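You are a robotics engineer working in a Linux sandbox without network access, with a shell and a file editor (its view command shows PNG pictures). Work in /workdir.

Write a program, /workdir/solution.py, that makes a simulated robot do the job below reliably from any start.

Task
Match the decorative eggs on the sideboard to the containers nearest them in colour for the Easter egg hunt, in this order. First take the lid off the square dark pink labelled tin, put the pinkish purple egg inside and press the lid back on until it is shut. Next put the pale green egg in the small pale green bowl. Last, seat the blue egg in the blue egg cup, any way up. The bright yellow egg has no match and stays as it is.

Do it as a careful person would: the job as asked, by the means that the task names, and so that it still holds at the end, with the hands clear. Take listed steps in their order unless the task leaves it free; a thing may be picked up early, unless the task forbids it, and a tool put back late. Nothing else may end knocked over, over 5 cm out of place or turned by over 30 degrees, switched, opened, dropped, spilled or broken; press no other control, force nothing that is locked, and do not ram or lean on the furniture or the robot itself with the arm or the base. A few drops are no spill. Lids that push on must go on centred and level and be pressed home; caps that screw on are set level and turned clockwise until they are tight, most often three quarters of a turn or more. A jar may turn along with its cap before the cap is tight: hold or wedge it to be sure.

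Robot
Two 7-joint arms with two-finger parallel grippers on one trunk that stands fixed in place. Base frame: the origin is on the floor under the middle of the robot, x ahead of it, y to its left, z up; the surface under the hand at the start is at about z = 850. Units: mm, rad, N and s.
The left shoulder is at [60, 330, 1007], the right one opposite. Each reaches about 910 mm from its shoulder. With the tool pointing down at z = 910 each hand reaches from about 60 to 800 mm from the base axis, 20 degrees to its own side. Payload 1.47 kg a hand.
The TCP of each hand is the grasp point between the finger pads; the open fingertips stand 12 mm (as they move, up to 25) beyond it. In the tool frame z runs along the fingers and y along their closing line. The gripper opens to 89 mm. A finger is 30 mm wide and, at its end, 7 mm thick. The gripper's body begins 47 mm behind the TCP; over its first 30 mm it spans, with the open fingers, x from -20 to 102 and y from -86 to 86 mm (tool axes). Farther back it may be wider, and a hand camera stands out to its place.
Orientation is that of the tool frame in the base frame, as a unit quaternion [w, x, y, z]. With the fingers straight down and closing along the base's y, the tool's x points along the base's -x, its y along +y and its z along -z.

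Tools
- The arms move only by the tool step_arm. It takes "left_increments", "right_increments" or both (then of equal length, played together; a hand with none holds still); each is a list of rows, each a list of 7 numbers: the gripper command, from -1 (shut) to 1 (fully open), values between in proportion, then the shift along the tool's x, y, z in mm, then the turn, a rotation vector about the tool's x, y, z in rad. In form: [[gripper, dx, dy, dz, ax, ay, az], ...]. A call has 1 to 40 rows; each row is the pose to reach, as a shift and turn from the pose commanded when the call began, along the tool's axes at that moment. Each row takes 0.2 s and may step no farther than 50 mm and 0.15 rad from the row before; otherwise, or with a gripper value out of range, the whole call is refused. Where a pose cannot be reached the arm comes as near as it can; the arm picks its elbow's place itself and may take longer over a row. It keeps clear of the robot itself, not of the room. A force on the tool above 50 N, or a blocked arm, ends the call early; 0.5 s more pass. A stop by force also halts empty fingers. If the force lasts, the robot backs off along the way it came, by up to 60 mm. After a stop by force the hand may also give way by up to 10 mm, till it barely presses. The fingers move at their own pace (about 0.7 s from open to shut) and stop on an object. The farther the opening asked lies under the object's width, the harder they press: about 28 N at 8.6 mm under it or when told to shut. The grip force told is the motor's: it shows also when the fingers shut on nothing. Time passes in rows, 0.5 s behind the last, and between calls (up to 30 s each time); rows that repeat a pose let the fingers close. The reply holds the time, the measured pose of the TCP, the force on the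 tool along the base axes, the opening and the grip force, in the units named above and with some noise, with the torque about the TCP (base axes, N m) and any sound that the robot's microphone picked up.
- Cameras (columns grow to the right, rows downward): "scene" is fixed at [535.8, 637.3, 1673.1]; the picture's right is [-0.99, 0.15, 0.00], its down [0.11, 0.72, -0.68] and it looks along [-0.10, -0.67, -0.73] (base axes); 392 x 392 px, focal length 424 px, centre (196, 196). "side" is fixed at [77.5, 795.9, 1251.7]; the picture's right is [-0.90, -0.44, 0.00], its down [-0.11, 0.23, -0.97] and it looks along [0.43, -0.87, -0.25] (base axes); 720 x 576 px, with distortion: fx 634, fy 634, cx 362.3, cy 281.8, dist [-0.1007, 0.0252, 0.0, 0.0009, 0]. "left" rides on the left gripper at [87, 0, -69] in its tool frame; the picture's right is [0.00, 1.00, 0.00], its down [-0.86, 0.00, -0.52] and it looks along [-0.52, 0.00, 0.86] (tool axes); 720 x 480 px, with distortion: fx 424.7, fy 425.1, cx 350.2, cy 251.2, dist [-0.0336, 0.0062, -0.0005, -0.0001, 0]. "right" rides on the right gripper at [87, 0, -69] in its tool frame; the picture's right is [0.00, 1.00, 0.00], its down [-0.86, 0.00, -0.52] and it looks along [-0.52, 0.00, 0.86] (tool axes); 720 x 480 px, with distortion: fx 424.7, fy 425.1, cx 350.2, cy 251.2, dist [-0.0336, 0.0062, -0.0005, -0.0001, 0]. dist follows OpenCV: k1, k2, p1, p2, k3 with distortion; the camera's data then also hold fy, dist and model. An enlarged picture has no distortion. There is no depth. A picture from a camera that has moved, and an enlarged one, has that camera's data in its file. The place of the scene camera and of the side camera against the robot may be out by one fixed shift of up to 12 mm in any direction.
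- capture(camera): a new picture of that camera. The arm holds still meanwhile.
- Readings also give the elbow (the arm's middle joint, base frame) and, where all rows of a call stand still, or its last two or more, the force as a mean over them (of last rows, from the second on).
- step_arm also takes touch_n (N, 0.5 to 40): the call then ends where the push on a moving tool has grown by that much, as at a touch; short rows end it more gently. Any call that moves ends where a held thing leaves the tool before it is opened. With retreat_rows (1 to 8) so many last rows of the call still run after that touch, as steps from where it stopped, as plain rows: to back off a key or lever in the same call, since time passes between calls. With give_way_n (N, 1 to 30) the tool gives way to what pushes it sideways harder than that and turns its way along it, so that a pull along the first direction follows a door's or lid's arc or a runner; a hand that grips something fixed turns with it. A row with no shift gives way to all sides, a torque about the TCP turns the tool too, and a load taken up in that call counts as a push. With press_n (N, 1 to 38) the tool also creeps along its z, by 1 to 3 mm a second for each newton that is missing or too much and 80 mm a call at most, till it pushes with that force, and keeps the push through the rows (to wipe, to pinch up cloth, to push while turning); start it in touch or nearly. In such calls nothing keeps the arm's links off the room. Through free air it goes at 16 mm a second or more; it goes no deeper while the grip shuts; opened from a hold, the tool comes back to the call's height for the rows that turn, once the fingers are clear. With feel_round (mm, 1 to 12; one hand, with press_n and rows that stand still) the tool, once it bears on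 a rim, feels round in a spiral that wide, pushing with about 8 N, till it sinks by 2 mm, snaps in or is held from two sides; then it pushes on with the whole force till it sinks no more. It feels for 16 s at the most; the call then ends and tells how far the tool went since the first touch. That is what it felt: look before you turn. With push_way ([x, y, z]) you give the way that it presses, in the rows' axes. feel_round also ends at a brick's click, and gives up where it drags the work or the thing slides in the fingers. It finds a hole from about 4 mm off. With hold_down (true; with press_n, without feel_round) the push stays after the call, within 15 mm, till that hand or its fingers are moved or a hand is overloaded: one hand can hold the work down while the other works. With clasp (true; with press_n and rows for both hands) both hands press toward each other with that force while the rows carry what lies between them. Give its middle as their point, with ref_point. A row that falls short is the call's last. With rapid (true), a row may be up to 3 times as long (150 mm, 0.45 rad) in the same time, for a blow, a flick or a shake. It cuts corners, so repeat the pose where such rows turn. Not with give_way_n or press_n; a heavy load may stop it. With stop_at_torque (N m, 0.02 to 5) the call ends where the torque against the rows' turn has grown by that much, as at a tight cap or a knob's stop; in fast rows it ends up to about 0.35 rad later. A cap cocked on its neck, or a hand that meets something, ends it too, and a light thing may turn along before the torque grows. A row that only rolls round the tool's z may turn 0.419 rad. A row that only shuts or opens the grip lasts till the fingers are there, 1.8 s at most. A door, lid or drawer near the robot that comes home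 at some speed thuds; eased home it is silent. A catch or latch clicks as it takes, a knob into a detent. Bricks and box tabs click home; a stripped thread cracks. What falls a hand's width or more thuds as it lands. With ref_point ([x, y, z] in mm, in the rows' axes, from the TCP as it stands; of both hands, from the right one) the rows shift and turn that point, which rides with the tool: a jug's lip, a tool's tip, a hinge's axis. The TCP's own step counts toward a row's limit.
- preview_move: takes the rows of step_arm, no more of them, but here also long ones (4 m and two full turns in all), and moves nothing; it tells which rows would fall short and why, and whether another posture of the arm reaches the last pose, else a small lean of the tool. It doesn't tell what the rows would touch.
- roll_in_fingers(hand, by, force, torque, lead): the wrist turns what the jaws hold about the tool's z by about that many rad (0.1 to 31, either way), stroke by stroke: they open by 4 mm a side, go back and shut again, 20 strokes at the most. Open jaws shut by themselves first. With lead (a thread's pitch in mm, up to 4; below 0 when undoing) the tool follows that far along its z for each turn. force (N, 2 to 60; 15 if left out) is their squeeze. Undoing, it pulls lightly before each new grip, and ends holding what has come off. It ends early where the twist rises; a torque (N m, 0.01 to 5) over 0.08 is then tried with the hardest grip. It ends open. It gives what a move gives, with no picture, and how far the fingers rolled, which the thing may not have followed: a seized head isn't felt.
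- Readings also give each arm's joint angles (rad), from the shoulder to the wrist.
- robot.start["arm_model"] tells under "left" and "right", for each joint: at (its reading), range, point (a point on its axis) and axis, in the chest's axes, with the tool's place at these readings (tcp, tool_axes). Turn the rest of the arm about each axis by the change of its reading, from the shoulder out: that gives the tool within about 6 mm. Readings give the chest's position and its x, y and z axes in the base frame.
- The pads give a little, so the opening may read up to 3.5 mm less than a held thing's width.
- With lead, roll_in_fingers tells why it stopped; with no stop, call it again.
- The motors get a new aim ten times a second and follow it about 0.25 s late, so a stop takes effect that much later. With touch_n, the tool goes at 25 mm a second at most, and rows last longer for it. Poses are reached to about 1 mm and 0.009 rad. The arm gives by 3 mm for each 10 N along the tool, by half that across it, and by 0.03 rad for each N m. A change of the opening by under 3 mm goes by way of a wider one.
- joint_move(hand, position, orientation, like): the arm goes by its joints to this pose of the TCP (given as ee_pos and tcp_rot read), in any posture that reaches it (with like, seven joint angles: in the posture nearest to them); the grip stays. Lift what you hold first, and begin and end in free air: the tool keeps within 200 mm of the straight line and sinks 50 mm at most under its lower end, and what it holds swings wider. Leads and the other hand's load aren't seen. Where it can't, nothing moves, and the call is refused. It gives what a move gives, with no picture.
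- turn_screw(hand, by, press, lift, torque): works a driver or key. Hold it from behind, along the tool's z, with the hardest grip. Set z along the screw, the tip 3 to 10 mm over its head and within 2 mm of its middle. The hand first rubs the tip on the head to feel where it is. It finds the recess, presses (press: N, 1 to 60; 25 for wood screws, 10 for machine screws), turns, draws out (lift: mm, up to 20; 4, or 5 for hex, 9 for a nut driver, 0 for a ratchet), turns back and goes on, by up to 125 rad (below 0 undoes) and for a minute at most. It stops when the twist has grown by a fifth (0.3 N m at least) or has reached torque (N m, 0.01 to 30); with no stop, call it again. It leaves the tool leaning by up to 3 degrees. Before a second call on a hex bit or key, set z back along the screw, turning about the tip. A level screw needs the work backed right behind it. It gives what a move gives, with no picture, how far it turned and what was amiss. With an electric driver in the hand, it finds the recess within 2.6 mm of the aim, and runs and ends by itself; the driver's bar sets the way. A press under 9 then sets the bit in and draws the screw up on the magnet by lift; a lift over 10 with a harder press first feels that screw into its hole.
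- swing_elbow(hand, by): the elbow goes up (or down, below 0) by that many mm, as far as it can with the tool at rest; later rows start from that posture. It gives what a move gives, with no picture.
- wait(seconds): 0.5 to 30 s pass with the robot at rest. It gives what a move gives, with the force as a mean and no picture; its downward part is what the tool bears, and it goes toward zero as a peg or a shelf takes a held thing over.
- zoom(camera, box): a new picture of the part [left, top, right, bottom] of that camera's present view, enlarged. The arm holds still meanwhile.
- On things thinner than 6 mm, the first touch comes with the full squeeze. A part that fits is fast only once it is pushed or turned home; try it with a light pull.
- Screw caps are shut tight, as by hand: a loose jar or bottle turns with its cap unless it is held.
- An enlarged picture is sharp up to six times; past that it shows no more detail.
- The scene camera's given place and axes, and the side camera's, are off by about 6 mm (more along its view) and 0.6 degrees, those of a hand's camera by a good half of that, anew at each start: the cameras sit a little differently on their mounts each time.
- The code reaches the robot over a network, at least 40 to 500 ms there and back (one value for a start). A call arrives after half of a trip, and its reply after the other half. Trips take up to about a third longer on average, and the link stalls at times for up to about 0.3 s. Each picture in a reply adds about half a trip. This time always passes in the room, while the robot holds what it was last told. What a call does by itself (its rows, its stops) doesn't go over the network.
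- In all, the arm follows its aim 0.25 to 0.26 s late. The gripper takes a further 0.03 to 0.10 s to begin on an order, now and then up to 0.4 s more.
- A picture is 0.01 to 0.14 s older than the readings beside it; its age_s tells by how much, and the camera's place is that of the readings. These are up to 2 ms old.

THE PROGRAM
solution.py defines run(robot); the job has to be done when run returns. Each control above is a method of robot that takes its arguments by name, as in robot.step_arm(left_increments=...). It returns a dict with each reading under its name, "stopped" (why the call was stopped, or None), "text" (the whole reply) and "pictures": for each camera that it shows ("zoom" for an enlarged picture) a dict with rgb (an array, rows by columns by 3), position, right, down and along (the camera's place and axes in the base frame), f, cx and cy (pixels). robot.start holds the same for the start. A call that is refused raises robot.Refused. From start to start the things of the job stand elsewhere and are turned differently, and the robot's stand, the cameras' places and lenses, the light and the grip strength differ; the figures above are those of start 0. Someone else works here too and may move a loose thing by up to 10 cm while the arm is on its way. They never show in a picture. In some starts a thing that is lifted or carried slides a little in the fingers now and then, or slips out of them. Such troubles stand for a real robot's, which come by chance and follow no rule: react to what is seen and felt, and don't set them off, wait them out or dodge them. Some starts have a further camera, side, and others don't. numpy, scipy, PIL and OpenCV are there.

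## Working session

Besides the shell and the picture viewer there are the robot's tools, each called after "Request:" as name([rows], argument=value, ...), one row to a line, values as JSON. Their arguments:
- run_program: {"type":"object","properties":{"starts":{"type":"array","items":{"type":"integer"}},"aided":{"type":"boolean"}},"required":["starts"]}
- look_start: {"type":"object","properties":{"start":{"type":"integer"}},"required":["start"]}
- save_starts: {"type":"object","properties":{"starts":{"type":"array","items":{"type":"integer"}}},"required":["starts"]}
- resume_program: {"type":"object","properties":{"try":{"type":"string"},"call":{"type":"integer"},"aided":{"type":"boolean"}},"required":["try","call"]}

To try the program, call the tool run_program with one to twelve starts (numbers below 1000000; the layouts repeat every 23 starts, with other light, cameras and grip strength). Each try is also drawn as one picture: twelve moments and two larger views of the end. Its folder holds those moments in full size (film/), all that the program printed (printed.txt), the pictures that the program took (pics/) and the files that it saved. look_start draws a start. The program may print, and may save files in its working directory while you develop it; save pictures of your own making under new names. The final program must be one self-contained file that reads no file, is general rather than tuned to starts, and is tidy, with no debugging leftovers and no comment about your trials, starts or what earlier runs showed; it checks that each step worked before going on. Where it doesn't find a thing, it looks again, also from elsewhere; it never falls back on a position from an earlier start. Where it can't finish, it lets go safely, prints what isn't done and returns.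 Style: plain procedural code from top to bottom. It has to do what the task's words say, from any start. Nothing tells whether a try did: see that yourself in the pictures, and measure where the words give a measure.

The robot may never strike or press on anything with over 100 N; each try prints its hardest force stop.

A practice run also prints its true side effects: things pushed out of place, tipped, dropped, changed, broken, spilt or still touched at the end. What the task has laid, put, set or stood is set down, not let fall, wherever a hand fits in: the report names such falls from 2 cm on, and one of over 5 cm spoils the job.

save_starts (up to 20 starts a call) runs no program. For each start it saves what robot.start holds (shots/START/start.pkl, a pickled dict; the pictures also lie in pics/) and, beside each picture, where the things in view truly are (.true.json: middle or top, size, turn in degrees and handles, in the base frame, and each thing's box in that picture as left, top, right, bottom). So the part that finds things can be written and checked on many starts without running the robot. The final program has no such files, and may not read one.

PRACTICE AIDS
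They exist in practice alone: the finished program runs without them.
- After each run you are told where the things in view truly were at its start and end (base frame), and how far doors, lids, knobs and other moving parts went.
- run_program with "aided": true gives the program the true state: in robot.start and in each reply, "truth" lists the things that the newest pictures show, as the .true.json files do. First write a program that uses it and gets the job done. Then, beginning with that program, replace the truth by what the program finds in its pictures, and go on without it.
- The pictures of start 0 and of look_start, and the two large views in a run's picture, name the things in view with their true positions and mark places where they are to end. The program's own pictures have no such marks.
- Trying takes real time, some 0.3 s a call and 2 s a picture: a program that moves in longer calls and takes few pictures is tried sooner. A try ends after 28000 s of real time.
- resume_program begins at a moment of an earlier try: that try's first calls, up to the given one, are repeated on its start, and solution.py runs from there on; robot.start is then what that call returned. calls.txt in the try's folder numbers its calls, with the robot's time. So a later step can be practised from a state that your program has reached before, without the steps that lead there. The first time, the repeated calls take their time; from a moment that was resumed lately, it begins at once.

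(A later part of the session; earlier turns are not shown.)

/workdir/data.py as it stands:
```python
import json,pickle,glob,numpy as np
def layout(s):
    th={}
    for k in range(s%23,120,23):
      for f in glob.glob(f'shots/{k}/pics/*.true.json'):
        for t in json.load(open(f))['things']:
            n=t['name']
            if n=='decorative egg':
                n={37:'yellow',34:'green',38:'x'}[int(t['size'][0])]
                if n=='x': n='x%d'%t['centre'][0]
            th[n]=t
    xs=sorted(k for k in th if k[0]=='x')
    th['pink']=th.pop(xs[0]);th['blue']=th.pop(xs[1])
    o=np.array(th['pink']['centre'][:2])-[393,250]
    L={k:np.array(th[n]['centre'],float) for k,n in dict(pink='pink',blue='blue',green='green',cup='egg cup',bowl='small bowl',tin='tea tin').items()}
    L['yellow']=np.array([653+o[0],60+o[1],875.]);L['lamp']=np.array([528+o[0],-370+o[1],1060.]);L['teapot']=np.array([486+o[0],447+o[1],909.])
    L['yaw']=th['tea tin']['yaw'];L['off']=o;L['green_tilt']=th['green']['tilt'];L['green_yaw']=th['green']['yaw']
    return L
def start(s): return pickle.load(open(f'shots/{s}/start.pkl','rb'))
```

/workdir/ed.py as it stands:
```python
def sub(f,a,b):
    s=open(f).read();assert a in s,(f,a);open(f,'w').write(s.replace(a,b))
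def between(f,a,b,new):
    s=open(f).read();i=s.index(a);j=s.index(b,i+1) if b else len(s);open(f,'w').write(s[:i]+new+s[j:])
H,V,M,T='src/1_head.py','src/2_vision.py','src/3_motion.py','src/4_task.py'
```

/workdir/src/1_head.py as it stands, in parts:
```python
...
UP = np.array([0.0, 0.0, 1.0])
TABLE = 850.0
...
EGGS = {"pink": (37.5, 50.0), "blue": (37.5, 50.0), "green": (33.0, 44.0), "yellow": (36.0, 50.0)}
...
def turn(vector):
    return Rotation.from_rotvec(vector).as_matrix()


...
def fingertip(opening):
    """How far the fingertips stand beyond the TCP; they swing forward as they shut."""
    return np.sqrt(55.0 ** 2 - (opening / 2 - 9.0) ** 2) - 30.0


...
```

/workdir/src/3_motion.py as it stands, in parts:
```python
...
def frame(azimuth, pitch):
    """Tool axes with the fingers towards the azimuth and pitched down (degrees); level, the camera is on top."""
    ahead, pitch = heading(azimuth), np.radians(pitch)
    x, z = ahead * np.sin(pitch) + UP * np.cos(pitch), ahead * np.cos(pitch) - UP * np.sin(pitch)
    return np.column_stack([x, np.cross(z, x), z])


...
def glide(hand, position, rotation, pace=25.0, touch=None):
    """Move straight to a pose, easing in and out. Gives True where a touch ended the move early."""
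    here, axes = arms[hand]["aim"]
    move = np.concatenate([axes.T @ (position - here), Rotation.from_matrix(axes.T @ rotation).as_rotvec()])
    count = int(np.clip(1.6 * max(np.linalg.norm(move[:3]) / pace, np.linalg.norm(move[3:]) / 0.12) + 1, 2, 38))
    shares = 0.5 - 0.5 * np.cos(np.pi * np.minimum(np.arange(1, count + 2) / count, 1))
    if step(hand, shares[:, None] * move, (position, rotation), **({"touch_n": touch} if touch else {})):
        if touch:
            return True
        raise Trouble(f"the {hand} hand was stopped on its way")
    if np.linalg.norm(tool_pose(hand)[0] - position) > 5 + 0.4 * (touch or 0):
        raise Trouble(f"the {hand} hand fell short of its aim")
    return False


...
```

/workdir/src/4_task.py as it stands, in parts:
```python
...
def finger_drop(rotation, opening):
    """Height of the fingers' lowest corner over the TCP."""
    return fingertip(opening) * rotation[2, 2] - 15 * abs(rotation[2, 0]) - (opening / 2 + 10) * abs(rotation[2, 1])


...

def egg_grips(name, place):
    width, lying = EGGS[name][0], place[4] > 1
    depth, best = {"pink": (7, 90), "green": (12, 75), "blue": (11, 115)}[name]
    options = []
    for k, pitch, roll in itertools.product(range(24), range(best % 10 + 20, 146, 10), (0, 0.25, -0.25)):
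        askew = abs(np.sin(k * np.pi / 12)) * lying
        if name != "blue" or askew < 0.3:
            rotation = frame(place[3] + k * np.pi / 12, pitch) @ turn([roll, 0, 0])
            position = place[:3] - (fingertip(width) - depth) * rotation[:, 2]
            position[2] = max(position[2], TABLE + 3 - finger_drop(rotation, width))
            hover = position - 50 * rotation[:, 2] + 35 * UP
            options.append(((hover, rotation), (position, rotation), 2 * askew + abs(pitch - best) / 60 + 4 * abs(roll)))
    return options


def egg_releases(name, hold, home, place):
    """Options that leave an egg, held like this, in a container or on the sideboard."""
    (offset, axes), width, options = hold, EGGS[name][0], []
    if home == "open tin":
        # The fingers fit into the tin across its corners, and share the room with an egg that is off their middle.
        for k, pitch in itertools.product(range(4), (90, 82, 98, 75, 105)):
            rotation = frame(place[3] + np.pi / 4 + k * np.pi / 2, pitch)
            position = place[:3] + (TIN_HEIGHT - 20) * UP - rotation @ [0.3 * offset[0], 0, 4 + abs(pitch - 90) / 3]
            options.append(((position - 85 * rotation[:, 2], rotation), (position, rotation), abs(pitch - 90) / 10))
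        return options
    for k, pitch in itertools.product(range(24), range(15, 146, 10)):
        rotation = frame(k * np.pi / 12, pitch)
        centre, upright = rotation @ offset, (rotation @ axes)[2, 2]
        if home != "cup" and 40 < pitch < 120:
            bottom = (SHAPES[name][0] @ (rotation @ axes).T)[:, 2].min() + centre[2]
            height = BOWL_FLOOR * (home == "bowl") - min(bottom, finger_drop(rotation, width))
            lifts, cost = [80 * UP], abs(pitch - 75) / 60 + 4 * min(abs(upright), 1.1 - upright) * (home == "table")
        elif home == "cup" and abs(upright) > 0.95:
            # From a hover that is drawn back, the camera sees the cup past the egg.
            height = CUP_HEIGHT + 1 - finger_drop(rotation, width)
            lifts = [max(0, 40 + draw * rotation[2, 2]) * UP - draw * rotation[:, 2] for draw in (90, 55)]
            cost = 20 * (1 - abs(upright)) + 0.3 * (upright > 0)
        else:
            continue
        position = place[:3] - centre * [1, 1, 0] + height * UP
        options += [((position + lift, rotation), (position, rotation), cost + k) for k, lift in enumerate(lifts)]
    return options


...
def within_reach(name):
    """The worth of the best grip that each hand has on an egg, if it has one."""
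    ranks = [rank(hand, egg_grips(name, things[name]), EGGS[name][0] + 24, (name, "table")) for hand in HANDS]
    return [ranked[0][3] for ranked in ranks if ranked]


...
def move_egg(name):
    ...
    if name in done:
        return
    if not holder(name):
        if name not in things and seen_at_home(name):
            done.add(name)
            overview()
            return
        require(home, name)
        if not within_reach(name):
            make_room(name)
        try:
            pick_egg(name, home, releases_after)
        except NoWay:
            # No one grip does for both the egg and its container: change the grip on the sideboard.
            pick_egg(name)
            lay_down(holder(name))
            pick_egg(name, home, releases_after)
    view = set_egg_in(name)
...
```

Request:
run_program(starts=[200,201,202,203,204,205,206,207,208,209,210,211])

```text
start 200: the program ran to its end; ended at 247 s after 133 calls; force stops 0; side effects: none; picture: runs/025_start200/film.png
truly, at the start (base frame, mm): tea tin middle [406.0, -268.0, 906.0], turned 7.0 degrees; decorative egg middle [393.0, 150.0, 868.0], turned -180.0 degrees; decorative egg middle [571.0, -66.0, 872.0], turned -172.0 degrees; small bowl middle [646.0, 82.0, 873.0], turned -87.0 degrees; decorative egg middle [463.0, 50.0, 868.0], turned -180.0 degrees; egg cup middle [352.0, 60.0, 881.0], turned -30.0 degrees; lid middle [406.0, -268.0, 957.0], turned 7.0 degrees; table lamp switch middle [444.0, -470.0, 942.0], slid to -0.0 (shut 0.0, open 2.0); teapot lid middle [486.0, 347.0, 979.0], turned -120.0 degrees
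truly, at the end (base frame, mm): tea tin middle [408.0, -267.0, 906.0], turned 7.0 degrees; decorative egg middle [418.0, -271.0, 872.0], turned 137.0 degrees; decorative egg middle [650.0, 83.0, 878.0], turned -141.0 degrees; small bowl middle [646.0, 82.0, 873.0], turned -87.0 degrees; decorative egg middle [351.0, 59.0, 906.0], turned 117.0 degrees; egg cup middle [352.0, 60.0, 881.0], turned -30.0 degrees; lid middle [408.0, -267.0, 957.0], turned -83.0 degrees; teapot lid middle [486.0, 347.0, 979.0], turned -120.0 degrees
truly, parts that move: table lamp switch slides from 0 (shut) to 2 (open) mm: -0 at the start, -0 to -0 on the way, -0 at the end; top right sideboard drawer slides from 0 (shut) to 338 (open) mm: 0 at the start, 0 to 0 on the way, 0 at the end; top left sideboard drawer slides from 0 (shut) to 338 (open) mm: 0 at the start, 0 to 0 on the way, 0 at the end
[246] The job is done.
[246] cpu 46 calls 133 taps 1

start 201: the program ran to its end; ended at 237 s after 135 calls; force stops 0; side effects: none; picture: runs/025_start201/film.png
truly, at the start (base frame, mm): tea tin middle [324.0, -200.0, 906.0], turned -125.0 degrees; decorative egg middle [343.0, 200.0, 868.0], turned 180.0 degrees; decorative egg middle [576.0, -78.0, 872.0], turned -112.0 degrees; small bowl middle [630.0, 123.0, 873.0], turned -80.0 degrees; decorative egg middle [413.0, 100.0, 868.0], turned 180.0 degrees; egg cup middle [272.0, 12.0, 881.0], turned -94.0 degrees; lid middle [324.0, -200.0, 957.0], turned -125.0 degrees; teapot lid middle [436.0, 397.0, 979.0], turned -120.0 degrees; table lamp switch middle [394.0, -420.0, 942.0], slid to -0.0 (shut 0.0, open 2.0); decorative egg middle [603.0, 10.0, 875.0], turned 180.0 degrees; teapot middle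 [438.0, 400.0, 909.0], turned -120.0 degrees; table lamp middle [478.0, -420.0, 1060.0], turned -90.0 degrees
truly, at the end (base frame, mm): tea tin middle [325.0, -200.0, 906.0], turned -125.0 degrees; decorative egg middle [334.0, -193.0, 872.0], turned 171.0 degrees; decorative egg middle [623.0, 149.0, 874.0], turned -160.0 degrees; small bowl middle [630.0, 123.0, 873.0], turned -80.0 degrees; decorative egg middle [272.0, 10.0, 906.0], turned 121.0 degrees; egg cup middle [272.0, 12.0, 881.0], turned -94.0 degrees; lid middle [325.0, -200.0, 957.0], turned -125.0 degrees; teapot lid middle [436.0, 397.0, 979.0], turned -120.0 degrees; table lamp switch middle [394.0, -420.0, 942.0], slid to -0.0 (shut 0.0, open 2.0)
truly, parts that move: table lamp switch slides from 0 (shut) to 2 (open) mm: -0 at the start, -0 to -0 on the way, -0 at the end; top right sideboard drawer slides from 0 (shut) to 338 (open) mm: 0 at the start, 0 to 0 on the way, 0 at the end; top left sideboard drawer slides from 0 (shut) to 338 (open) mm: 0 at the start, 0 to 0 on the way, 0 at the end
[237] The job is done.
[237] cpu 43 calls 135 taps 1

start 202: the program ran to its end; ended at 283 s after 143 calls; force stops 0; side effects: none; picture: runs/025_start202/film.png
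truly, at the start (base frame, mm): tea tin middle [416.0, -147.0, 906.0], turned -110.0 degrees; decorative egg middle [393.0, 200.0, 868.0], turned 180.0 degrees; decorative egg middle [547.0, -213.0, 872.0], turned 101.0 degrees; small bowl middle [596.0, 120.0, 873.0], turned 177.0 degrees; decorative egg middle [463.0, 100.0, 868.0], turned 180.0 degrees; egg cup middle [545.0, -10.0, 881.0], turned -72.0 degrees; lid middle [416.0, -147.0, 957.0], turned -110.0 degrees; teapot lid middle [486.0, 397.0, 979.0], turned -120.0 degrees; table lamp switch middle [444.0, -420.0, 942.0], slid to -0.0 (shut 0.0, open 2.0); decorative egg middle [653.0, 10.0, 875.0], turned 180.0 degrees; teapot middle [488.0, 400.0, 909.0], turned -120.0 degrees; table lamp middle [528.0, -420.0, 1060.0], turned -90.0 degrees
truly, at the end (base frame, mm): tea tin middle [416.0, -148.0, 906.0], turned -109.0 degrees; decorative egg middle [415.0, -147.0, 872.0], turned -147.0 degrees; decorative egg middle [571.0, 119.0, 873.0], turned -133.0 degrees; small bowl middle [596.0, 120.0, 873.0], turned 177.0 degrees; decorative egg middle [545.0, -11.0, 905.0], turned 155.0 degrees; egg cup middle [545.0, -10.0, 881.0], turned -72.0 degrees; lid middle [416.0, -148.0, 957.0], turned -109.0 degrees; teapot lid middle [486.0, 397.0, 979.0], turned -120.0 degrees; table lamp switch middle [444.0, -420.0, 942.0], slid to -0.0 (shut 0.0, open 2.0)
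truly, parts that move: table lamp switch slides from 0 (shut) to 2 (open) mm: -0 at the start, -0 to -0 on the way, -0 at the end; top right sideboard drawer slides from 0 (shut) to 338 (open) mm: 0 at the start, 0 to 0 on the way, 0 at the end; top left sideboard drawer slides from 0 (shut) to 338 (open) mm: 0 at the start, 0 to 0 on the way, 0 at the end; kettle switch turns from 0 (shut) to 14 (open) degrees: 0 at the start, 0 to 0 on the way, 0 at the end
strayed 0.83
[144] slid lid hold [-1.3  0.  21.7] d [-1.2  0.   6.6] [-0. -0.  0.]
[209] slid green hold [-6.5 -0.  12.8] d [-6.5 -0.   0. ] [ 0. -0.  0.]
[282] The job is done.
[282] cpu 44 calls 143 taps 2

start 203: the program ran to its end; ended at 293 s after 153 calls; force stops 0; side effects: none; picture: runs/025_start203/film.png
truly, at the start (base frame, mm): tea tin middle [407.0, -115.0, 906.0], turned 69.0 degrees; decorative egg middle [343.0, 200.0, 868.0], turned 180.0 degrees; decorative egg middle [567.0, -221.0, 872.0], turned 42.0 degrees; small bowl middle [543.0, 170.0, 873.0], turned 180.0 degrees; decorative egg middle [413.0, 100.0, 868.0], turned 180.0 degrees; egg cup middle [293.0, -8.0, 881.0], turned -161.0 degrees; lid middle [407.0, -115.0, 957.0], turned 69.0 degrees; teapot lid middle [436.0, 397.0, 979.0], turned -120.0 degrees
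truly, at the end (base frame, mm): tea tin middle [405.0, -115.0, 906.0], turned 69.0 degrees; decorative egg middle [413.0, -117.0, 872.0], turned 118.0 degrees; decorative egg middle [554.0, 148.0, 873.0], turned 36.0 degrees; small bowl middle [543.0, 170.0, 873.0], turned 180.0 degrees; decorative egg middle [292.0, -9.0, 906.0], turned 138.0 degrees; egg cup middle [293.0, -8.0, 881.0], turned -161.0 degrees; lid middle [405.0, -115.0, 957.0], turned 69.0 degrees; teapot lid middle [436.0, 397.0, 979.0], turned -120.0 degrees; table lamp switch middle [394.0, -420.0, 942.0], slid to -0.0 (shut 0.0, open 2.0)
truly, parts that move: table lamp switch slides from 0 (shut) to 2 (open) mm: -0 at the start, -0 to -0 on the way, -0 at the end; top right sideboard drawer slides from 0 (shut) to 338 (open) mm: 0 at the start, 0 to 0 on the way, 0 at the end; top left sideboard drawer slides from 0 (shut) to 338 (open) mm: 0 at the start, 0 to 0 on the way, 0 at the end
[292] The job is done.
[292] cpu 48 calls 153 taps 1

start 204: the program ran to its end; ended at 312 s after 164 calls; force stops 0; side effects: none; picture: runs/025_start204/film.png
truly, at the start (base frame, mm): tea tin middle [372.0, -190.0, 906.0], turned 28.0 degrees; decorative egg middle [393.0, 200.0, 868.0], turned 180.0 degrees; decorative egg middle [582.0, -16.0, 872.0], turned 107.0 degrees; small bowl middle [610.0, 157.0, 873.0], turned -98.0 degrees; decorative egg middle [463.0, 100.0, 868.0], turned 180.0 degrees; egg cup middle [327.0, 86.0, 881.0], turned -27.0 degrees; lid middle [372.0, -190.0, 957.0], turned 28.0 degrees; teapot lid middle [486.0, 397.0, 979.0], turned -120.0 degrees; table lamp switch middle [444.0, -420.0, 942.0], slid to -0.0 (shut 0.0, open 2.0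); teapot middle [488.0, 400.0, 909.0], turned -120.0 degrees; table lamp middle [528.0, -420.0, 1060.0], turned -90.0 degrees
truly, at the end (base frame, mm): tea tin middle [371.0, -189.0, 906.0], turned 29.0 degrees; decorative egg middle [381.0, -180.0, 872.0], turned 159.0 degrees; decorative egg middle [614.0, 159.0, 878.0], turned 119.0 degrees; small bowl middle [610.0, 157.0, 873.0], turned -98.0 degrees; decorative egg middle [325.0, 87.0, 906.0], turned 117.0 degrees; egg cup middle [327.0, 86.0, 881.0], turned -27.0 degrees; lid middle [371.0, -189.0, 957.0], turned 29.0 degrees; teapot lid middle [486.0, 397.0, 979.0], turned -120.0 degrees; table lamp switch middle [444.0, -420.0, 942.0], slid to -0.0 (shut 0.0, open 2.0)
truly, parts that move: table lamp switch slides from 0 (shut) to 2 (open) mm: -0 at the start, -0 to -0 on the way, -0 at the end; top right sideboard drawer slides from 0 (shut) to 338 (open) mm: 0 at the start, 0 to 0 on the way, 0 at the end; top left sideboard drawer slides from 0 (shut) to 338 (open) mm: 0 at the start, 0 to 0 on the way, 0 at the end
[134] Trouble: the right arm has no free way.
strayed 0.43
[312] The job is done.
[312] cpu 65 calls 164 taps 2

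start 205: the program ran to its end; ended at 271 s after 148 calls; force stops 0; side effects: none; picture: runs/025_start205/film.png
truly, at the start (base frame, mm): tea tin middle [381.0, -122.0, 906.0], turned -82.0 degrees; decorative egg middle [393.0, 200.0, 868.0], turned -180.0 degrees; decorative egg middle [493.0, -38.0, 872.0], turned 142.0 degrees; small bowl middle [660.0, 133.0, 873.0], turned -24.0 degrees; decorative egg middle [463.0, 100.0, 868.0], turned -180.0 degrees; egg cup middle [336.0, -243.0, 881.0], turned -138.0 degrees; lid middle [381.0, -122.0, 957.0], turned -82.0 degrees; teapot lid middle [486.0, 397.0, 979.0], turned -120.0 degrees; table lamp switch middle [444.0, -420.0, 942.0], slid to -0.0 (shut 0.0, open 2.0); table lamp middle [528.0, -420.0, 1060.0], turned -90.0 degrees; teapot middle [488.0, 400.0, 909.0], turned -120.0 degrees
truly, at the end (base frame, mm): tea tin middle [381.0, -121.0, 906.0], turned -81.0 degrees; decorative egg middle [654.0, 161.0, 875.0], turned -115.0 degrees; small bowl middle [660.0, 133.0, 873.0], turned -24.0 degrees; decorative egg middle [338.0, -244.0, 906.0], turned -124.0 degrees; egg cup middle [336.0, -243.0, 881.0], turned -138.0 degrees; lid middle [381.0, -121.0, 957.0], turned 99.0 degrees; teapot lid middle [486.0, 397.0, 979.0], turned -120.0 degrees; table lamp switch middle [444.0, -420.0, 942.0], slid to -0.0 (shut 0.0, open 2.0)
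truly, parts that move: table lamp switch slides from 0 (shut) to 2 (open) mm: -0 at the start, -0 to -0 on the way, -0 at the end; top right sideboard drawer slides from 0 (shut) to 338 (open) mm: 0 at the start, 0 to 0 on the way, 0 at the end; top left sideboard drawer slides from 0 (shut) to 338 (open) mm: 0 at the start, 0 to 0 on the way, 0 at the end; kettle lid turns from 0 (shut) to 82 (open) degrees: -0 at the start, -0 to -0 on the way, -0 at the end
[270] The job is done.
[270] cpu 40 calls 148 taps 1

start 206: the program ran to its end; ended at 280 s after 159 calls; force stops 0; side effects: none; picture: runs/025_start206/film.png
truly, at the start (base frame, mm): tea tin middle [477.0, -136.0, 906.0], turned 66.0 degrees; decorative egg middle [443.0, 200.0, 868.0], turned -180.0 degrees; decorative egg middle [600.0, -182.0, 872.0], turned 108.0 degrees; small bowl middle [684.0, 158.0, 873.0], turned -88.0 degrees; decorative egg middle [513.0, 100.0, 868.0], turned -180.0 degrees; egg cup middle [539.0, -25.0, 881.0], turned -9.0 degrees; lid middle [477.0, -136.0, 957.0], turned 66.0 degrees; teapot lid middle [536.0, 397.0, 979.0], turned -120.0 degrees; table lamp switch middle [494.0, -420.0, 942.0], slid to -0.0 (shut 0.0, open 2.0); table lamp middle [578.0, -420.0, 1060.0], turned -90.0 degrees
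truly, at the end (base frame, mm): tea tin middle [477.0, -137.0, 906.0], turned 67.0 degrees; decorative egg middle [464.0, -137.0, 872.0], turned -135.0 degrees; decorative egg middle [690.0, 136.0, 873.0], turned -134.0 degrees; small bowl middle [684.0, 158.0, 873.0], turned -88.0 degrees; decorative egg middle [540.0, -25.0, 905.0], turned -157.0 degrees; egg cup middle [539.0, -25.0, 881.0], turned -9.0 degrees; lid middle [477.0, -137.0, 957.0], turned 67.0 degrees
truly, parts that move: table lamp switch slides from 0 (shut) to 2 (open) mm: -0 at the start, -0 to -0 on the way, -0 at the end; top right sideboard drawer slides from 0 (shut) to 338 (open) mm: 0 at the start, 0 to 0 on the way, 0 at the end; top left sideboard drawer slides from 0 (shut) to 338 (open) mm: 0 at the start, 0 to 0 on the way, 0 at the end
[57] slid lid hold [-1.4 -0.  21.8] d [-1.9 -0.   5. ] [-0.  0.  0.]
[279] The job is done.
[279] cpu 40 calls 159 taps 5

start 207: the program ran to its end; ended at 239 s after 139 calls; force stops 0; side effects: none; picture: runs/025_start207/film.png
truly, at the start (base frame, mm): tea tin middle [396.0, -119.0, 906.0], turned 10.0 degrees; decorative egg middle [393.0, 250.0, 868.0], turned -180.0 degrees; decorative egg middle [633.0, -181.0, 872.0], turned 47.0 degrees; small bowl middle [625.0, 211.0, 873.0], turned -97.0 degrees; decorative egg middle [463.0, 150.0, 868.0], turned -180.0 degrees; egg cup middle [622.0, -32.0, 881.0], turned -142.0 degrees; lid middle [396.0, -119.0, 957.0], turned 10.0 degrees; table lamp switch middle [444.0, -370.0, 942.0], slid to -0.0 (shut 0.0, open 2.0); teapot lid middle [486.0, 447.0, 979.0], turned -120.0 degrees; table lamp middle [528.0, -370.0, 1060.0], turned -90.0 degrees
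truly, at the end (base frame, mm): tea tin middle [396.0, -119.0, 906.0], turned 11.0 degrees; decorative egg middle [409.0, -116.0, 872.0], turned 147.0 degrees; decorative egg middle [647.0, 221.0, 873.0], turned 121.0 degrees; small bowl middle [625.0, 211.0, 873.0], turned -97.0 degrees; decorative egg middle [624.0, -31.0, 906.0], turned 178.0 degrees; egg cup middle [622.0, -32.0, 881.0], turned -142.0 degrees; lid middle [396.0, -119.0, 957.0], turned 10.0 degrees; table lamp switch middle [444.0, -370.0, 942.0], slid to -0.0 (shut 0.0, open 2.0)
truly, parts that move: table lamp switch slides from 0 (shut) to 2 (open) mm: -0 at the start, -0 to -0 on the way, -0 at the end; top right sideboard drawer slides from 0 (shut) to 338 (open) mm: 0 at the start, 0 to 0 on the way, 0 at the end; top left sideboard drawer slides from 0 (shut) to 338 (open) mm: 0 at the start, 0 to 0 on the way, 0 at the end
[238] The job is done.
[238] cpu 42 calls 139 taps 1

start 208: the program ran to its end; ended at 236 s after 137 calls; force stops 0; side effects: none; picture: runs/025_start208/film.png
truly, at the start (base frame, mm): tea tin middle [372.0, -86.0, 906.0], turned -179.0 degrees; decorative egg middle [393.0, 250.0, 868.0], turned 180.0 degrees; decorative egg middle [590.0, -170.0, 872.0], turned 103.0 degrees; small bowl middle [607.0, 184.0, 873.0], turned 7.0 degrees; decorative egg middle [463.0, 150.0, 868.0], turned 180.0 degrees; egg cup middle [557.0, -31.0, 881.0], turned -156.0 degrees; lid middle [372.0, -86.0, 957.0], turned -179.0 degrees; teapot lid middle [486.0, 447.0, 979.0], turned -120.0 degrees; table lamp switch middle [444.0, -370.0, 942.0], slid to -0.0 (shut 0.0, open 2.0); decorative egg middle [653.0, 60.0, 875.0], turned 180.0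 degrees; table lamp middle [528.0, -370.0, 1060.0], turned -90.0 degrees; teapot middle [488.0, 450.0, 909.0], turned -120.0 degrees
truly, at the end (base frame, mm): tea tin middle [375.0, -86.0, 906.0], turned -179.0 degrees; decorative egg middle [376.0, -73.0, 872.0], turned 141.0 degrees; decorative egg middle [585.0, 200.0, 874.0], turned 72.0 degrees; small bowl middle [607.0, 184.0, 873.0], turned 7.0 degrees; decorative egg middle [557.0, -33.0, 905.0], turned -174.0 degrees; egg cup middle [557.0, -31.0, 881.0], turned -156.0 degrees; lid middle [375.0, -86.0, 957.0], turned -89.0 degrees; table lamp switch middle [444.0, -370.0, 942.0], slid to -0.0 (shut 0.0, open 2.0)
truly, parts that move: table lamp switch slides from 0 (shut) to 2 (open) mm: -0 at the start, -0 to -0 on the way, -0 at the end; top right sideboard drawer slides from 0 (shut) to 338 (open) mm: 0 at the start, 0 to 0 on the way, 0 at the end; top left sideboard drawer slides from 0 (shut) to 338 (open) mm: 0 at the start, 0 to 0 on the way, 0 at the end
[123] slid lid hold [ 1.3  0.  21.9] d [0.6 0.  6. ] [ 0. -0. -0.]
[236] The job is done.
[236] cpu 45 calls 137 taps 1

start 209: the program ran to its end; ended at 329 s after 178 calls; force stops 0; side effects: none; picture: runs/025_start209/film.png
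truly, at the start (base frame, mm): tea tin middle [564.0, -181.0, 906.0], turned 112.0 degrees; decorative egg middle [343.0, 150.0, 868.0], turned 180.0 degrees; decorative egg middle [667.0, -141.0, 866.0], turned 80.0 degrees; small bowl middle [562.0, 95.0, 873.0], turned -137.0 degrees; decorative egg middle [413.0, 50.0, 868.0], turned 180.0 degrees; egg cup middle [319.0, -2.0, 881.0], turned -38.0 degrees; lid middle [564.0, -181.0, 957.0], turned 112.0 degrees; table lamp switch middle [394.0, -470.0, 942.0], slid to -0.0 (shut 0.0, open 2.0); table lamp middle [478.0, -470.0, 1060.0], turned -90.0 degrees; teapot lid middle [436.0, 347.0, 979.0], turned -120.0 degrees
truly, at the end (base frame, mm): tea tin middle [546.0, -213.0, 906.0], turned 112.0 degrees; decorative egg middle [539.0, -206.0, 872.0], turned 160.0 degrees; decorative egg middle [562.0, 86.0, 873.0], turned 140.0 degrees; small bowl middle [562.0, 95.0, 873.0], turned -137.0 degrees; decorative egg middle [318.0, -2.0, 905.0], turned 133.0 degrees; egg cup middle [319.0, -2.0, 881.0], turned -38.0 degrees; teapot lid middle [436.0, 347.0, 979.0], turned -120.0 degrees; table lamp switch middle [394.0, -470.0, 942.0], slid to -0.0 (shut 0.0, open 2.0); lid middle [546.0, -213.0, 957.0], turned -158.0 degrees; teapot middle [438.0, 350.0, 909.0], turned -120.0 degrees
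truly, parts that move: table lamp switch slides from 0 (shut) to 2 (open) mm: -0 at the start, -0 to -0 on the way, -0 at the end; top right sideboard drawer slides from 0 (shut) to 338 (open) mm: 0 at the start, 0 to 0 on the way, 0 at the end; top left sideboard drawer slides from 0 (shut) to 338 (open) mm: 0 at the start, 0 to 0 on the way, 0 at the end
[163] Trouble: the right hand fell short of its aim.
[327] The job is done.
[327] cpu 48 calls 178 taps 2

start 210: the program ran to its end; ended at 236 s after 141 calls; force stops 0; side effects: none; picture: runs/025_start210/film.png
truly, at the start (base frame, mm): tea tin middle [346.0, -154.0, 906.0], turned -83.0 degrees; decorative egg middle [343.0, 200.0, 868.0], turned 180.0 degrees; decorative egg middle [498.0, -67.0, 872.0], turned -94.0 degrees; small bowl middle [579.0, 138.0, 873.0], turned -13.0 degrees; decorative egg middle [413.0, 100.0, 868.0], turned 180.0 degrees; egg cup middle [478.0, -156.0, 881.0], turned 17.0 degrees; lid middle [346.0, -154.0, 957.0], turned -83.0 degrees; table lamp switch middle [394.0, -420.0, 942.0], slid to -0.0 (shut 0.0, open 2.0); table lamp middle [478.0, -420.0, 1060.0], turned -90.0 degrees; decorative egg middle [603.0, 10.0, 875.0], turned 180.0 degrees; teapot lid middle [436.0, 397.0, 979.0], turned -120.0 degrees
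truly, at the end (base frame, mm): tea tin middle [344.0, -154.0, 906.0], turned -82.0 degrees; decorative egg middle [360.0, -161.0, 872.0], turned 30.0 degrees; decorative egg middle [574.0, 138.0, 878.0], turned -50.0 degrees; small bowl middle [579.0, 138.0, 873.0], turned -13.0 degrees; decorative egg middle [477.0, -158.0, 905.0], turned -172.0 degrees; egg cup middle [478.0, -156.0, 881.0], turned 17.0 degrees; lid middle [344.0, -154.0, 957.0], turned 7.0 degrees; teapot lid middle [436.0, 397.0, 979.0], turned -120.0 degrees; table lamp switch middle [394.0, -420.0, 942.0], slid to -0.0 (shut 0.0, open 2.0)
truly, parts that move: table lamp switch slides from 0 (shut) to 2 (open) mm: -0 at the start, -0 to -0 on the way, -0 at the end; top right sideboard drawer slides from 0 (shut) to 338 (open) mm: 0 at the start, 0 to 0 on the way, 0 at the end; top left sideboard drawer slides from 0 (shut) to 338 (open) mm: 0 at the start, 0 to 0 on the way, 0 at the end
[235] The job is done.
[235] cpu 43 calls 141 taps 1

start 211: the program ran to its end; ended at 293 s after 136 calls; force stops 0; side effects: none; picture: runs/025_start211/film.png
truly, at the start (base frame, mm): tea tin middle [449.0, -229.0, 906.0], turned -3.0 degrees; decorative egg middle [443.0, 150.0, 868.0], turned -180.0 degrees; decorative egg middle [607.0, -220.0, 872.0], turned 166.0 degrees; small bowl middle [695.0, 88.0, 873.0], turned -134.0 degrees; decorative egg middle [513.0, 50.0, 868.0], turned -180.0 degrees; egg cup middle [615.0, -59.0, 881.0], turned -101.0 degrees; lid middle [449.0, -229.0, 957.0], turned -3.0 degrees; table lamp switch middle [494.0, -470.0, 942.0], slid to -0.0 (shut 0.0, open 2.0); table lamp middle [578.0, -470.0, 1060.0], turned -90.0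 degrees; teapot lid middle [536.0, 347.0, 979.0], turned -120.0 degrees
truly, at the end (base frame, mm): tea tin middle [451.0, -229.0, 906.0], turned -3.0 degrees; decorative egg middle [458.0, -240.0, 872.0], turned 88.0 degrees; decorative egg middle [665.0, 95.0, 875.0], turned -98.0 degrees; small bowl middle [695.0, 88.0, 873.0], turned -134.0 degrees; decorative egg middle [617.0, -60.0, 906.0], turned -149.0 degrees; egg cup middle [615.0, -59.0, 881.0], turned -101.0 degrees; lid middle [451.0, -229.0, 957.0], turned 87.0 degrees; teapot lid middle [536.0, 347.0, 979.0], turned -120.0 degrees
truly, parts that move: table lamp switch slides from 0 (shut) to 2 (open) mm: -0 at the start, -0 to -0 on the way, -0 at the end; top right sideboard drawer slides from 0 (shut) to 338 (open) mm: 0 at the start, 0 to 0 on the way, 0 at the end; top left sideboard drawer slides from 0 (shut) to 338 (open) mm: 0 at the start, 0 to 0 on the way, 0 at the end
[291] The job is done.
[291] cpu 40 calls 136 taps 1
```

```bash
cd /workdir; grep -B12 -A14 "Trouble" runs/025_start204/log.txt | cut -c1-200; echo; grep -B14 -A16 "Trouble" runs/025_start209/log.txt | cut -c1-200; echo; grep -h -B3 -A4 STRAYED runs/025_start202/log.txt runs/025_start204/log.txt runs/024_start4/log.txt | cut -c1-200; grep INSIDE runs/025_start205/log.txt
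```

```text
 117.0 LOOK 12 l overview bowl0 teap0 cup0 lid0 blue0 gree0
 117.0 LOOK 13 r overview bowl0 lamp0 cup0 open2 lid0 blue0 gree0 yell0
 122.4 67 approach r [ 379.5 -216.  1156.4] e [-0.  -0.1  0.4] F [ 0.5 -0.1 -0.1] w 88.5
 123.7 68 approach r [ 455.2 -152.9  974.1] e [0.1 0.4 0.3] F [-1.3  0.3  0. ] w 88.5
 124.9 69 approach r [ 548.3 -159.5  931.4] e [-0.1  0.5 -0.3] F [-0.3  1.   0.2] w 88.5
 124.9 LOOK 14 r approach lid2
 127.0 71 grip_lid r [ 549.9 -160.5  894.3] e [-0.2 -0.3 -0.4] F [ 0.  -0.2  0. ] w 88.5
 128.9 72 close_on_lid r [ 549.2 -161.2  867. ] e [-0.9 -1.   0.3] F [ 0.8  0.5 -0.3] w 88.5
 130.8 73 set_fingers r [ 549.2 -161.2  867. ] e [-0.9 -1.   0.3] F [ 0.   0.  -0.1] w 81.4
 132.1 74 withdraw r [ 549.7 -160.4  894.8] e [-0.4 -0.2  0.1] F [ 1.1 -0.7  0.5] w 81.4
 133.5 75 withdraw r [ 548.4 -159.9  932.3] e [0.  0.1 0.6] F [-1.5  0.5 -0.2] w 81.4
 133.5 LOOK 15 r take_up hold [-1.4  0.  17. ] d [-0.1  0.   0. ] [ 0.  0. -0.]
 133.5 PRINT Trouble: the right arm has no free way.
 151.7 78 lay_down r [ 548.8 -160.6  916.8] e [ 0.   0.  -0.2] F [-0.3  0.1 -0.1] w 81.4
 156.5 79 lay_down r [ 548.8 -161.2  866.9] e [ 0.  -0.6 19.9] F [ 1.7 -0.1  0.3] w 81.4 stopped in row 20 (right hand): touch; the commanded pose now lies on the row's line, as far along as the tool 
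 158.1 80 set_fingers r [ 548.8 -161.2  866.9] e [0. 0. 0.] F [ 0.  -0.   0.1] w 88.8
 159.8 81 withdraw r [ 548.  -159.1  917.1] e [-0.8  1.5  0.1] F [-0.2  0.   0.5] w 88.8
 159.8 LOOK 16 r lay_down NEW lid [ 550.2 -160.7]
 162.1 83 park r [ 412.6 -161.6 1089.8] e [ 0.3 -0.7 -0.3] F [0.5 1.2 1. ] w 88.8
 163.6 84 park r [ 230.  -230.8 1269.9] e [ 0.  -0.8 -0.1] F [-1.2 -0.8  0. ] w 88.8
 163.6 LOOK 17 l overview bowl0 teap0 cup0 lid0 blue0 gree0
 163.6 LOOK 18 r overview bowl0 lamp0 cup0 open2 lid0 blue0 gree0 yell0
 171.8 87 approach r [ 357.4 -220.3 1234.4] e [-0.4 -0.2 -0.4] F [ 0.  -0.6 -0.1] w 88.8
 171.8 STRAYED [-1.75, -1.0, 0.74, 1.31, 0.67, 2.48, 1.61] [-1.32, -0.66, 0.94, 1.38, 0.4, 2.25, 2.03]
 174.4 88 approach r [ 467.5 -172.5 1120. ] e [ 0.4 -0.5 -0.7] F [ 0.5 -0.2  0.6] w 88.8
 175.8 89 approach r [514.4 -97.2 999.3] e [-0.2 -0.7 -0.6] F [-0.7 -0.6 -0.2] w 88.8
 177.0 90 approach r [ 532.8 -131.2  931.3] e [ 0.3 -0.6 -0.4] F [-0.3  0.3 -0.3] w 88.8

 129.3 75 approach r [ 527.9 -195.9 1058.9] e [-0.   0.6 -0.4] F [0.3 1.  0.4] w 81.4
 129.3 LOOK 16 r approach cup0 open0 hold [ 0.8 -0.  16.3] d [ 0.1 -0.   0. ] [-0.  0. -0.]
 133.9 77 set_lid_on r [ 565.1 -181.5  986. ] e [0.2 0.1 0.7] F [ 0.3 -0.3 -0.8] w 81.4
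 135.8 78 set_lid_on r [ 565.3 -182.   978.9] e [ 0.4 -0.4  9.6] F [-0.2  0.2  0.3] w 81.4 stopped in row 6 (right hand): touch; the commanded pose now lies on the row's line, as far along as the tool
 137.1 79 set_lid_on r [ 563.5 -181.8  985.8] e [-0.1  0.3  0.5] F [ 0.  -0.3  0.3] w 81.4
 139.8 80 set_lid_on r [ 563.7 -181.6  969.5] e [0.1 0.5 0.2] F [ 0.6 -0.2 -0.5] w 81.4
 142.7 81 press_lid r [ 564.4 -181.   965. ] e [0.8 1.1 7.7] F [-2.7 -2.  11.8] w 81.4
 146.0 82 lid_is_fast r [ 564.6 -180.6  972. ] e [0.2 0.4 0. ] F [-0.2  0.   0.3] w 81.4
 149.1 83 burden r [ 564.5 -180.6  972.1] e [0.1 0.4 0.1] F [-0.1  0.  -0.1] w 81.4
 151.2 84 press_lid r [ 564.  -180.7  965.4] e [-0.4  0.3  5.4] F [ 0.6 -0.1  0.4] w 81.4 stopped in row 7 (right hand): touch; the commanded pose now lies on the row's line, as far along as the tool 
 152.8 85 set_fingers r [ 564.  -180.7  965.4] e [0. 0. 0.] F [ 0.2 -0.1  0.2] w 88.8
 154.3 86 press_lid r [ 564.7 -181.  1010.8] e [-0.9  0.2  0.5] F [ 0.2 -0.1 -0.3] w 88.8
 156.2 87 set_fingers r [ 564.8 -181.  1010.7] e [-0.8  0.2  0.4] F [ 0.2 -0.  -0.1] w 0.0
 162.9 88 press_lid r [ 566.2 -180.8  990.3] e [ 0.6  0.4 15. ] F [-7.5 -1.8 21.8] w 0.0 heard: snap
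 162.9 PRINT Trouble: the right hand fell short of its aim.
 165.3 89 set_fingers r [ 566.8 -181.1  991.2] e [ 1.2  0.1 15.9] F [ 0.6 -0.5  1.6] w 11.3
 166.6 90 withdraw r [ 564.9 -181.1  994.7] e [0.  0.5 0.4] F [0.1 0.1 0.2] w 12.1
 168.5 91 withdraw r [ 527.5 -196.1 1059.3] e [-0.4  0.4 -0. ] F [ 0.7 -0.7  0.8] w 12.1
 174.5 93 park r [ 374.7 -159.1 1194.1] e [-0.2  0.2 -0.4] F [ 0.7 -0.2  0.7] w 12.1
 176.8 94 park r [ 229.4 -229.7 1270.1] e [-0.6  0.3  0.1] F [ 0.  -0.4 -0.5] w 12.1
 176.8 LOOK 17 l overview bowl0 teap0 cup0 shut0 blue0
 176.8 LOOK 18 r overview bowl0 lamp0 cup0 shut0 blue0 yell0
 180.4 97 set_fingers r [ 229.5 -230.1 1269.9] e [-0.5 -0.1 -0.1] F [ 0.1 -0.1  0.1] w 89.0
 181.8 98 approach r [ 403.2 -151.2 1176.5] e [ 0.2 -0.2 -0.6] F [ 0.6  0.5 -0.1] w 89.0
 183.3 99 approach r [ 565.7 -181.7 1029.3] e [ 0.1 -0.4 -0.4] F [0.8 0.3 0.4] w 89.0
 183.3 LOOK 19 r approach shut1 gree2
 185.7 101 grip_lid r [ 564.9 -181.2  992.8] e [-0.4 -0.6  0.1] F [-0.7  0.1  0.8] w 89.0
 187.8 102 close_on_lid r [ 564.3 -181.8  965.6] e [-1.  -1.2  0.9] F [ 0.5 -0.2 -0.8] w 89.0
 189.2 103 set_fingers r [ 564.7 -181.6  966.3] e [-0.6 -1.   1.6] F [0.8 0.5 0.8] w 81.6
 191.5 104 lid_is_fast r [ 565.1 -181.1  973.3] e [0.4 0.5 0. ] F [-0.5 -1.3 -3.5] w 81.6
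 194.6 105 burden r [ 565.1 -181.1  973.1] e [ 0.4  0.5 -0.2] F [ 0.1 -0.1 -2.5] w 81.6

  56.5 27 park l [ 275.4  334.2 1168.7] e [-0.1  0.  -0.6] F [-0.9  0.3  0.4] w 88.5
  58.1 28 park l [ 278.6  272.7 1237.6] e [ 0.2 -0.4  0.4] F [0.3 0.1 0.3] w 88.5
  59.7 29 park l [ 229.6  230.1 1270.7] e [-0.4  0.1  0.7] F [-0.4 -0.5 -0.1] w 88.5
  59.7 STRAYED [-1.62, -1.09, 0.31, 1.52, 0.57, 2.61, 2.17] [-0.79, -0.84, 0.39, 1.62, 0.39, 2.28, 2.88]
  61.1 30 withdraw r [ 414.9 -147.9  992.8] e [0.1 0.1 0.1] F [-0.3 -0.9  0.5] w 81.4
  62.7 31 withdraw r [ 415.3 -145.6 1030. ] e [0.1 1.3 0.3] F [ 0.1 -0.3 -1. ] w 81.4
  62.7 LOOK 3 r pull_lid_off open1 hold [ 1.3 -0.  16.9] d [ 0.3 -0.  -0. ] [-0.  0.  0.]
  65.9 33 lay_down r [302.2  59.5 976.5] e [ 1.  -1.1  0.2] F [-0.2  1.  -0.5] w 81.4
--
 163.6 LOOK 17 l overview bowl0 teap0 cup0 lid0 blue0 gree0
 163.6 LOOK 18 r overview bowl0 lamp0 cup0 open2 lid0 blue0 gree0 yell0
 171.8 87 approach r [ 357.4 -220.3 1234.4] e [-0.4 -0.2 -0.4] F [ 0.  -0.6 -0.1] w 88.8
 171.8 STRAYED [-1.75, -1.0, 0.74, 1.31, 0.67, 2.48, 1.61] [-1.32, -0.66, 0.94, 1.38, 0.4, 2.25, 2.03]
 174.4 88 approach r [ 467.5 -172.5 1120. ] e [ 0.4 -0.5 -0.7] F [ 0.5 -0.2  0.6] w 88.8
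 175.8 89 approach r [514.4 -97.2 999.3] e [-0.2 -0.7 -0.6] F [-0.7 -0.6 -0.2] w 88.8
 177.0 90 approach r [ 532.8 -131.2  931.3] e [ 0.3 -0.6 -0.4] F [-0.3  0.3 -0.3] w 88.8
 177.0 LOOK 19 r approach lid0
--
  69.6 34 withdraw r [452.6 -82.3 917.8] e [-1.7 -0.6  0.8] F [0.5 0.2 0.7] w 88.7
  69.6 LOOK 4 r lay_down NEW lid [454.7 -80.4] blue0
  72.9 36 park r [ 493.8 -132.8 1028.5] e [-0.2 -0.2 -0.5] F [-0.7 -0.1 -0.4] w 88.7
  72.9 STRAYED [0.2, -0.03, 0.15, 1.91, 0.16, 1.25, 1.42] [0.62, -0.03, -0.26, 1.91, 0.16, 1.24, 1.43]
  75.8 37 park r [ 313.7 -102.  1192.3] e [-0.2 -0.  -0. ] F [ 0.3  0.6 -0.4] w 88.7
  78.6 38 park r [ 230.  -230.  1270.2] e [ 0.  -0.   0.2] F [-0.3 -0.1 -0.5] w 88.7
  78.6 LOOK 5 l overview bowl0 teap0 lid0 pink0 blue0 gree0 yell0
  78.6 LOOK 6 r overview lamp0 cup0 open0 lid0 pink0 blue0 gree0 yell0
 115.8 INSIDE pink True
 210.3 INSIDE green True
 258.7 INSIDE blue True
```

```bash
cd /workdir && cat > e3.py <<'EOF'
from ed import *
between(T,'def egg_grips(','def egg_releases(','''def egg_grips(name, place):
    """Options to grip an egg: best across its axis and amid the pads; in a tight spot, askew or off their middle."""
    width, lying = EGGS[name][0], place[4] > 1
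    depth, best = {"pink": (7, 90), "green": (12, 75), "blue": (11, 115)}[name]
    stances = (0, 0), (0.25, 0), (-0.25, 0), (0, 8), (0, -8)
    options = []
    for k, pitch, (roll, aside) in itertools.product(range(24), range(best % 10 + 20, 146, 10), stances):
        askew = abs(np.sin(k * np.pi / 12)) * lying
        rotation = frame(place[3] + k * np.pi / 12, pitch) @ turn([roll, 0, 0])
        position = place[:3] - rotation @ [aside, 0, fingertip(width) - depth]
        position[2] = max(position[2], TABLE + 3 - finger_drop(rotation, width))
        hover = position - 50 * rotation[:, 2] + 35 * UP
        cost = abs(pitch - best) / 60 + 4 * abs(roll) + abs(aside) / 2 + 2 * askew + 5 * (name != "green" and askew > 0.3)
        options.append(((hover, rotation), (position, rotation), cost))
    return options


''')
sub(T,'''    if home == "open tin":
        # The fingers fit''','''    if home == "open tin" and abs(axes[1, 2]) > 0.55:
        return []
    if home == "open tin":
        # The fingers fit''')
sub(T,'''        if not within_reach(name):
''','''        if "lid" in done and not within_reach(name):
''')
sub(M,'> 5 + 0.4 * (touch or 0)','> 5 + 0.7 * (touch or 0)')
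EOF
python3 e3.py; cat fk_all.sh; cat fake.py
```

```text
export OMP_NUM_THREADS=1; python3 fake.py $1 $(seq 0 11) > /tmp/a.txt 2>&1 & python3 fake.py $1 $(seq 12 22) > /tmp/b.txt 2>&1; wait; cat /tmp/a.txt /tmp/b.txt | cut -c1-330
"""kinematic stand-in robot for planner and recovery tests"""
import sys,time,pickle
exec(''.join(open('src/'+f).read() for f in('1_head.py','2_vision.py','3_motion.py','4_task.py')))
from data import *
np.set_printoptions(precision=2,suppress=True,linewidth=170)
TT=pickle.load(open('tt.pkl','rb'))
W={};HELD={};INS=set()
def free_near(n,p0,lo,hi):
    for _ in range(200):
        p=p0.copy();p[:2]+=G.uniform(lo,hi)*heading(G.uniform(0,7))[:2];p[3]+=G.uniform(-1,1)*(1 if n not in EGGS else 3)
        r=BULK[n][0][0]
        if link['wall']-460+r+10<p[0]<link['wall']-r-5 and all(distance_to(m,W[m],np.array([*p[:2],865]))>r+15 for m in W if m!=n): return p
    return p0
def lie(n,c): return np.array([*c[:2],850+EGGS[n][0]/2,0,np.pi/2]) if n in EGGS else np.array([*c[:2],850,0,0.])
class Fake:
    class Refused(Exception): pass
    def __init__(s,n): s.start=start(n);s.r=dict(s.start);s.r['stopped']=None;s.n=0;s.hops=0;s.slip=JIT and G.random()<.4 and G.integers(1,14)
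    def wait(s,seconds): pass
    def put(s,h,q):
        p,R=kinematics(h,q[None])[:2];x,y,z,w=Rotation.from_matrix(R[0]).as_quat()
        s.r=dict(s.r);s.r.update({h+'_joint angles':q,h+'_ee_pos':p[0],h+'_tcp_rot':[w,x,y,z],h+'_contact_force':[0,0,0],'stopped':None});s.n+=1;return s.r
    def joint_move(s,hand,position,orientation,like):
        s.hops+=1;n=arms[hand]['load']
        if n and s.slip:
            s.slip-=1
            if not s.slip: W[n]=free_near(n,lie(n,position),20,150);s.r[hand+'_gripper_width']=20;LOG.append(f'[slip {n} {W[n][:2].round()}]')
        return s.put(hand,np.array(like))
    def step_arm(s,**k):
        h='left' if 'left_increments' in k else 'right';rows=np.array(k[h+'_increments']);p,R=tool_pose(h);q=posture(h)[None];stop=None
        if k.get('touch_n',0)>5 or k.get('touch_n')==2 and sys._getframe(3).f_code.co_name=='lay_down': rows[:,1:]*=.5 if k['touch_n']==2 else .25;stop='touch'
        for r in rows: q,e=solve(h,q,p+R@r[1:4],R@turn(r[4:]),5)
        if e[0]<.4: LOG.append(f'low ease {e[0]:.1f}')
        w=(rows[-1,0]+1)*44.5
        if sys._getframe(2).f_code.co_name=='set_fingers':
            if w<s.r[h+'_gripper_width']:
              for n,pl in W.items():
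                if np.linalg.norm(pl[:2]-p[:2])<45 and p[2]<975 and (n in EGGS or n in('shut tin','lid')): w=max(w,EGGS[n][0] if n in EGGS else 82 if p[2]>950 or n=='lid' else 74)
            s.r[h+'_gripper_width']=w
        r=s.put(h,q[0]);r['stopped']=stop;return r
def fit_mount(*a): return 0,1
def colour_cast(*a): return 0
def make_view(*a): return None
def find_wall(v): return TT[S%23][1]
def recognise(v,t=None):
    things.clear();missing.clear();things.update({n:p.copy() for n,p in W.items()})
def look(hand,t=None):
    recognise(0);return {'seen':set(things)}
def egg_inside(v,n): return n in INS
def lid_is_fast(hand):
    if "pink" not in INS: return False
    W["shut tin"]=W.pop("open tin");return True
def take_up(hand,name,place,f=take_up): del W[name];f(hand,name,place)
def grip_tin(*a,f=grip_tin): f(*a);W['open tin']=W.pop('shut tin')
def set_fingers(hand,o,f=set_fingers):
    n=arms[hand]['load'];p,R=tool_pose(hand)
    if n:
        c=p+R@arms[hand]['hold'][0];A=R@arms[hand]['hold'][1]
        if n in EGGS and np.linalg.norm(c[:2]-W[HOMES[n]][:2])<5: INS.add(n)
        elif c[2]<890:
            W[n]=lie(n,c);W[n][3]=np.arctan2(A[1,0],A[0,0]) if n=='lid' else np.arctan2(A[1,2],A[0,2]);LOG.append(f'laid {n[0]}')
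        elif n!='lid': LOG.append('DROPPED')
    return f(hand,o)
def make_room(n,f=make_room):
    LOG.append('ROOM');g=globals();old=g['look']
    def lk(h,t=None):
        if tool_pose(h)[0][2]<1100 and not arms[h]['way out']: W['shut tin']=things['shut tin']
        return old(h)
    g['look']=lk
    try: f(n)
    finally: g['look']=old
def approach(hands,name,*a,f=approach,**k):
    global MOVE
    if name==MOVE: W[name]=free_near(name,W[name],50,100);LOG.append(f'[moved {name} {W[name][:2].round()}]');MOVE=None
    hand,end=f(hands,name,*a,**k);R=end[1];h=np.cross(R[:,1],UP)
    az=np.degrees(np.arctan2(-h[1],-h[0]));pitch=np.degrees(np.arctan2(-R[2,2],R[2,0]))
    LOG.append(f'{name[:2]}:{hand[0]}{az:.0f}/{pitch:.0f}'+('s' if name=='cup' and np.linalg.norm(arms[hand]['aim'][0]-end[0])<80 else ''));return hand,end
import builtins
def print(*a):
    if 'is done' not in a[0]: LOG.append('!! '+' '.join(map(str,a)).split(': ',1)[-1] if 'Not done' not in a[0] else 'FAILED')
if __name__=='__main__':
    JIT=int(sys.argv[1])
    for S in (map(int,sys.argv[2:]) if sys.argv[2:] else range(23)):
        G=np.random.default_rng(S+1000*JIT);W.clear();INS.clear();W.update({n:p.copy() for n,p in TT[S%23][0].items()})
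        MOVE=G.choice(['pink','blue','green','cup','bowl','shut tin']) if JIT else None
        LOG=[];t=time.time();r=Fake(S);run(r);builtins.print(S,f'{time.time()-t:.0f}s',r.n,r.hops,*LOG,flush=True)
```

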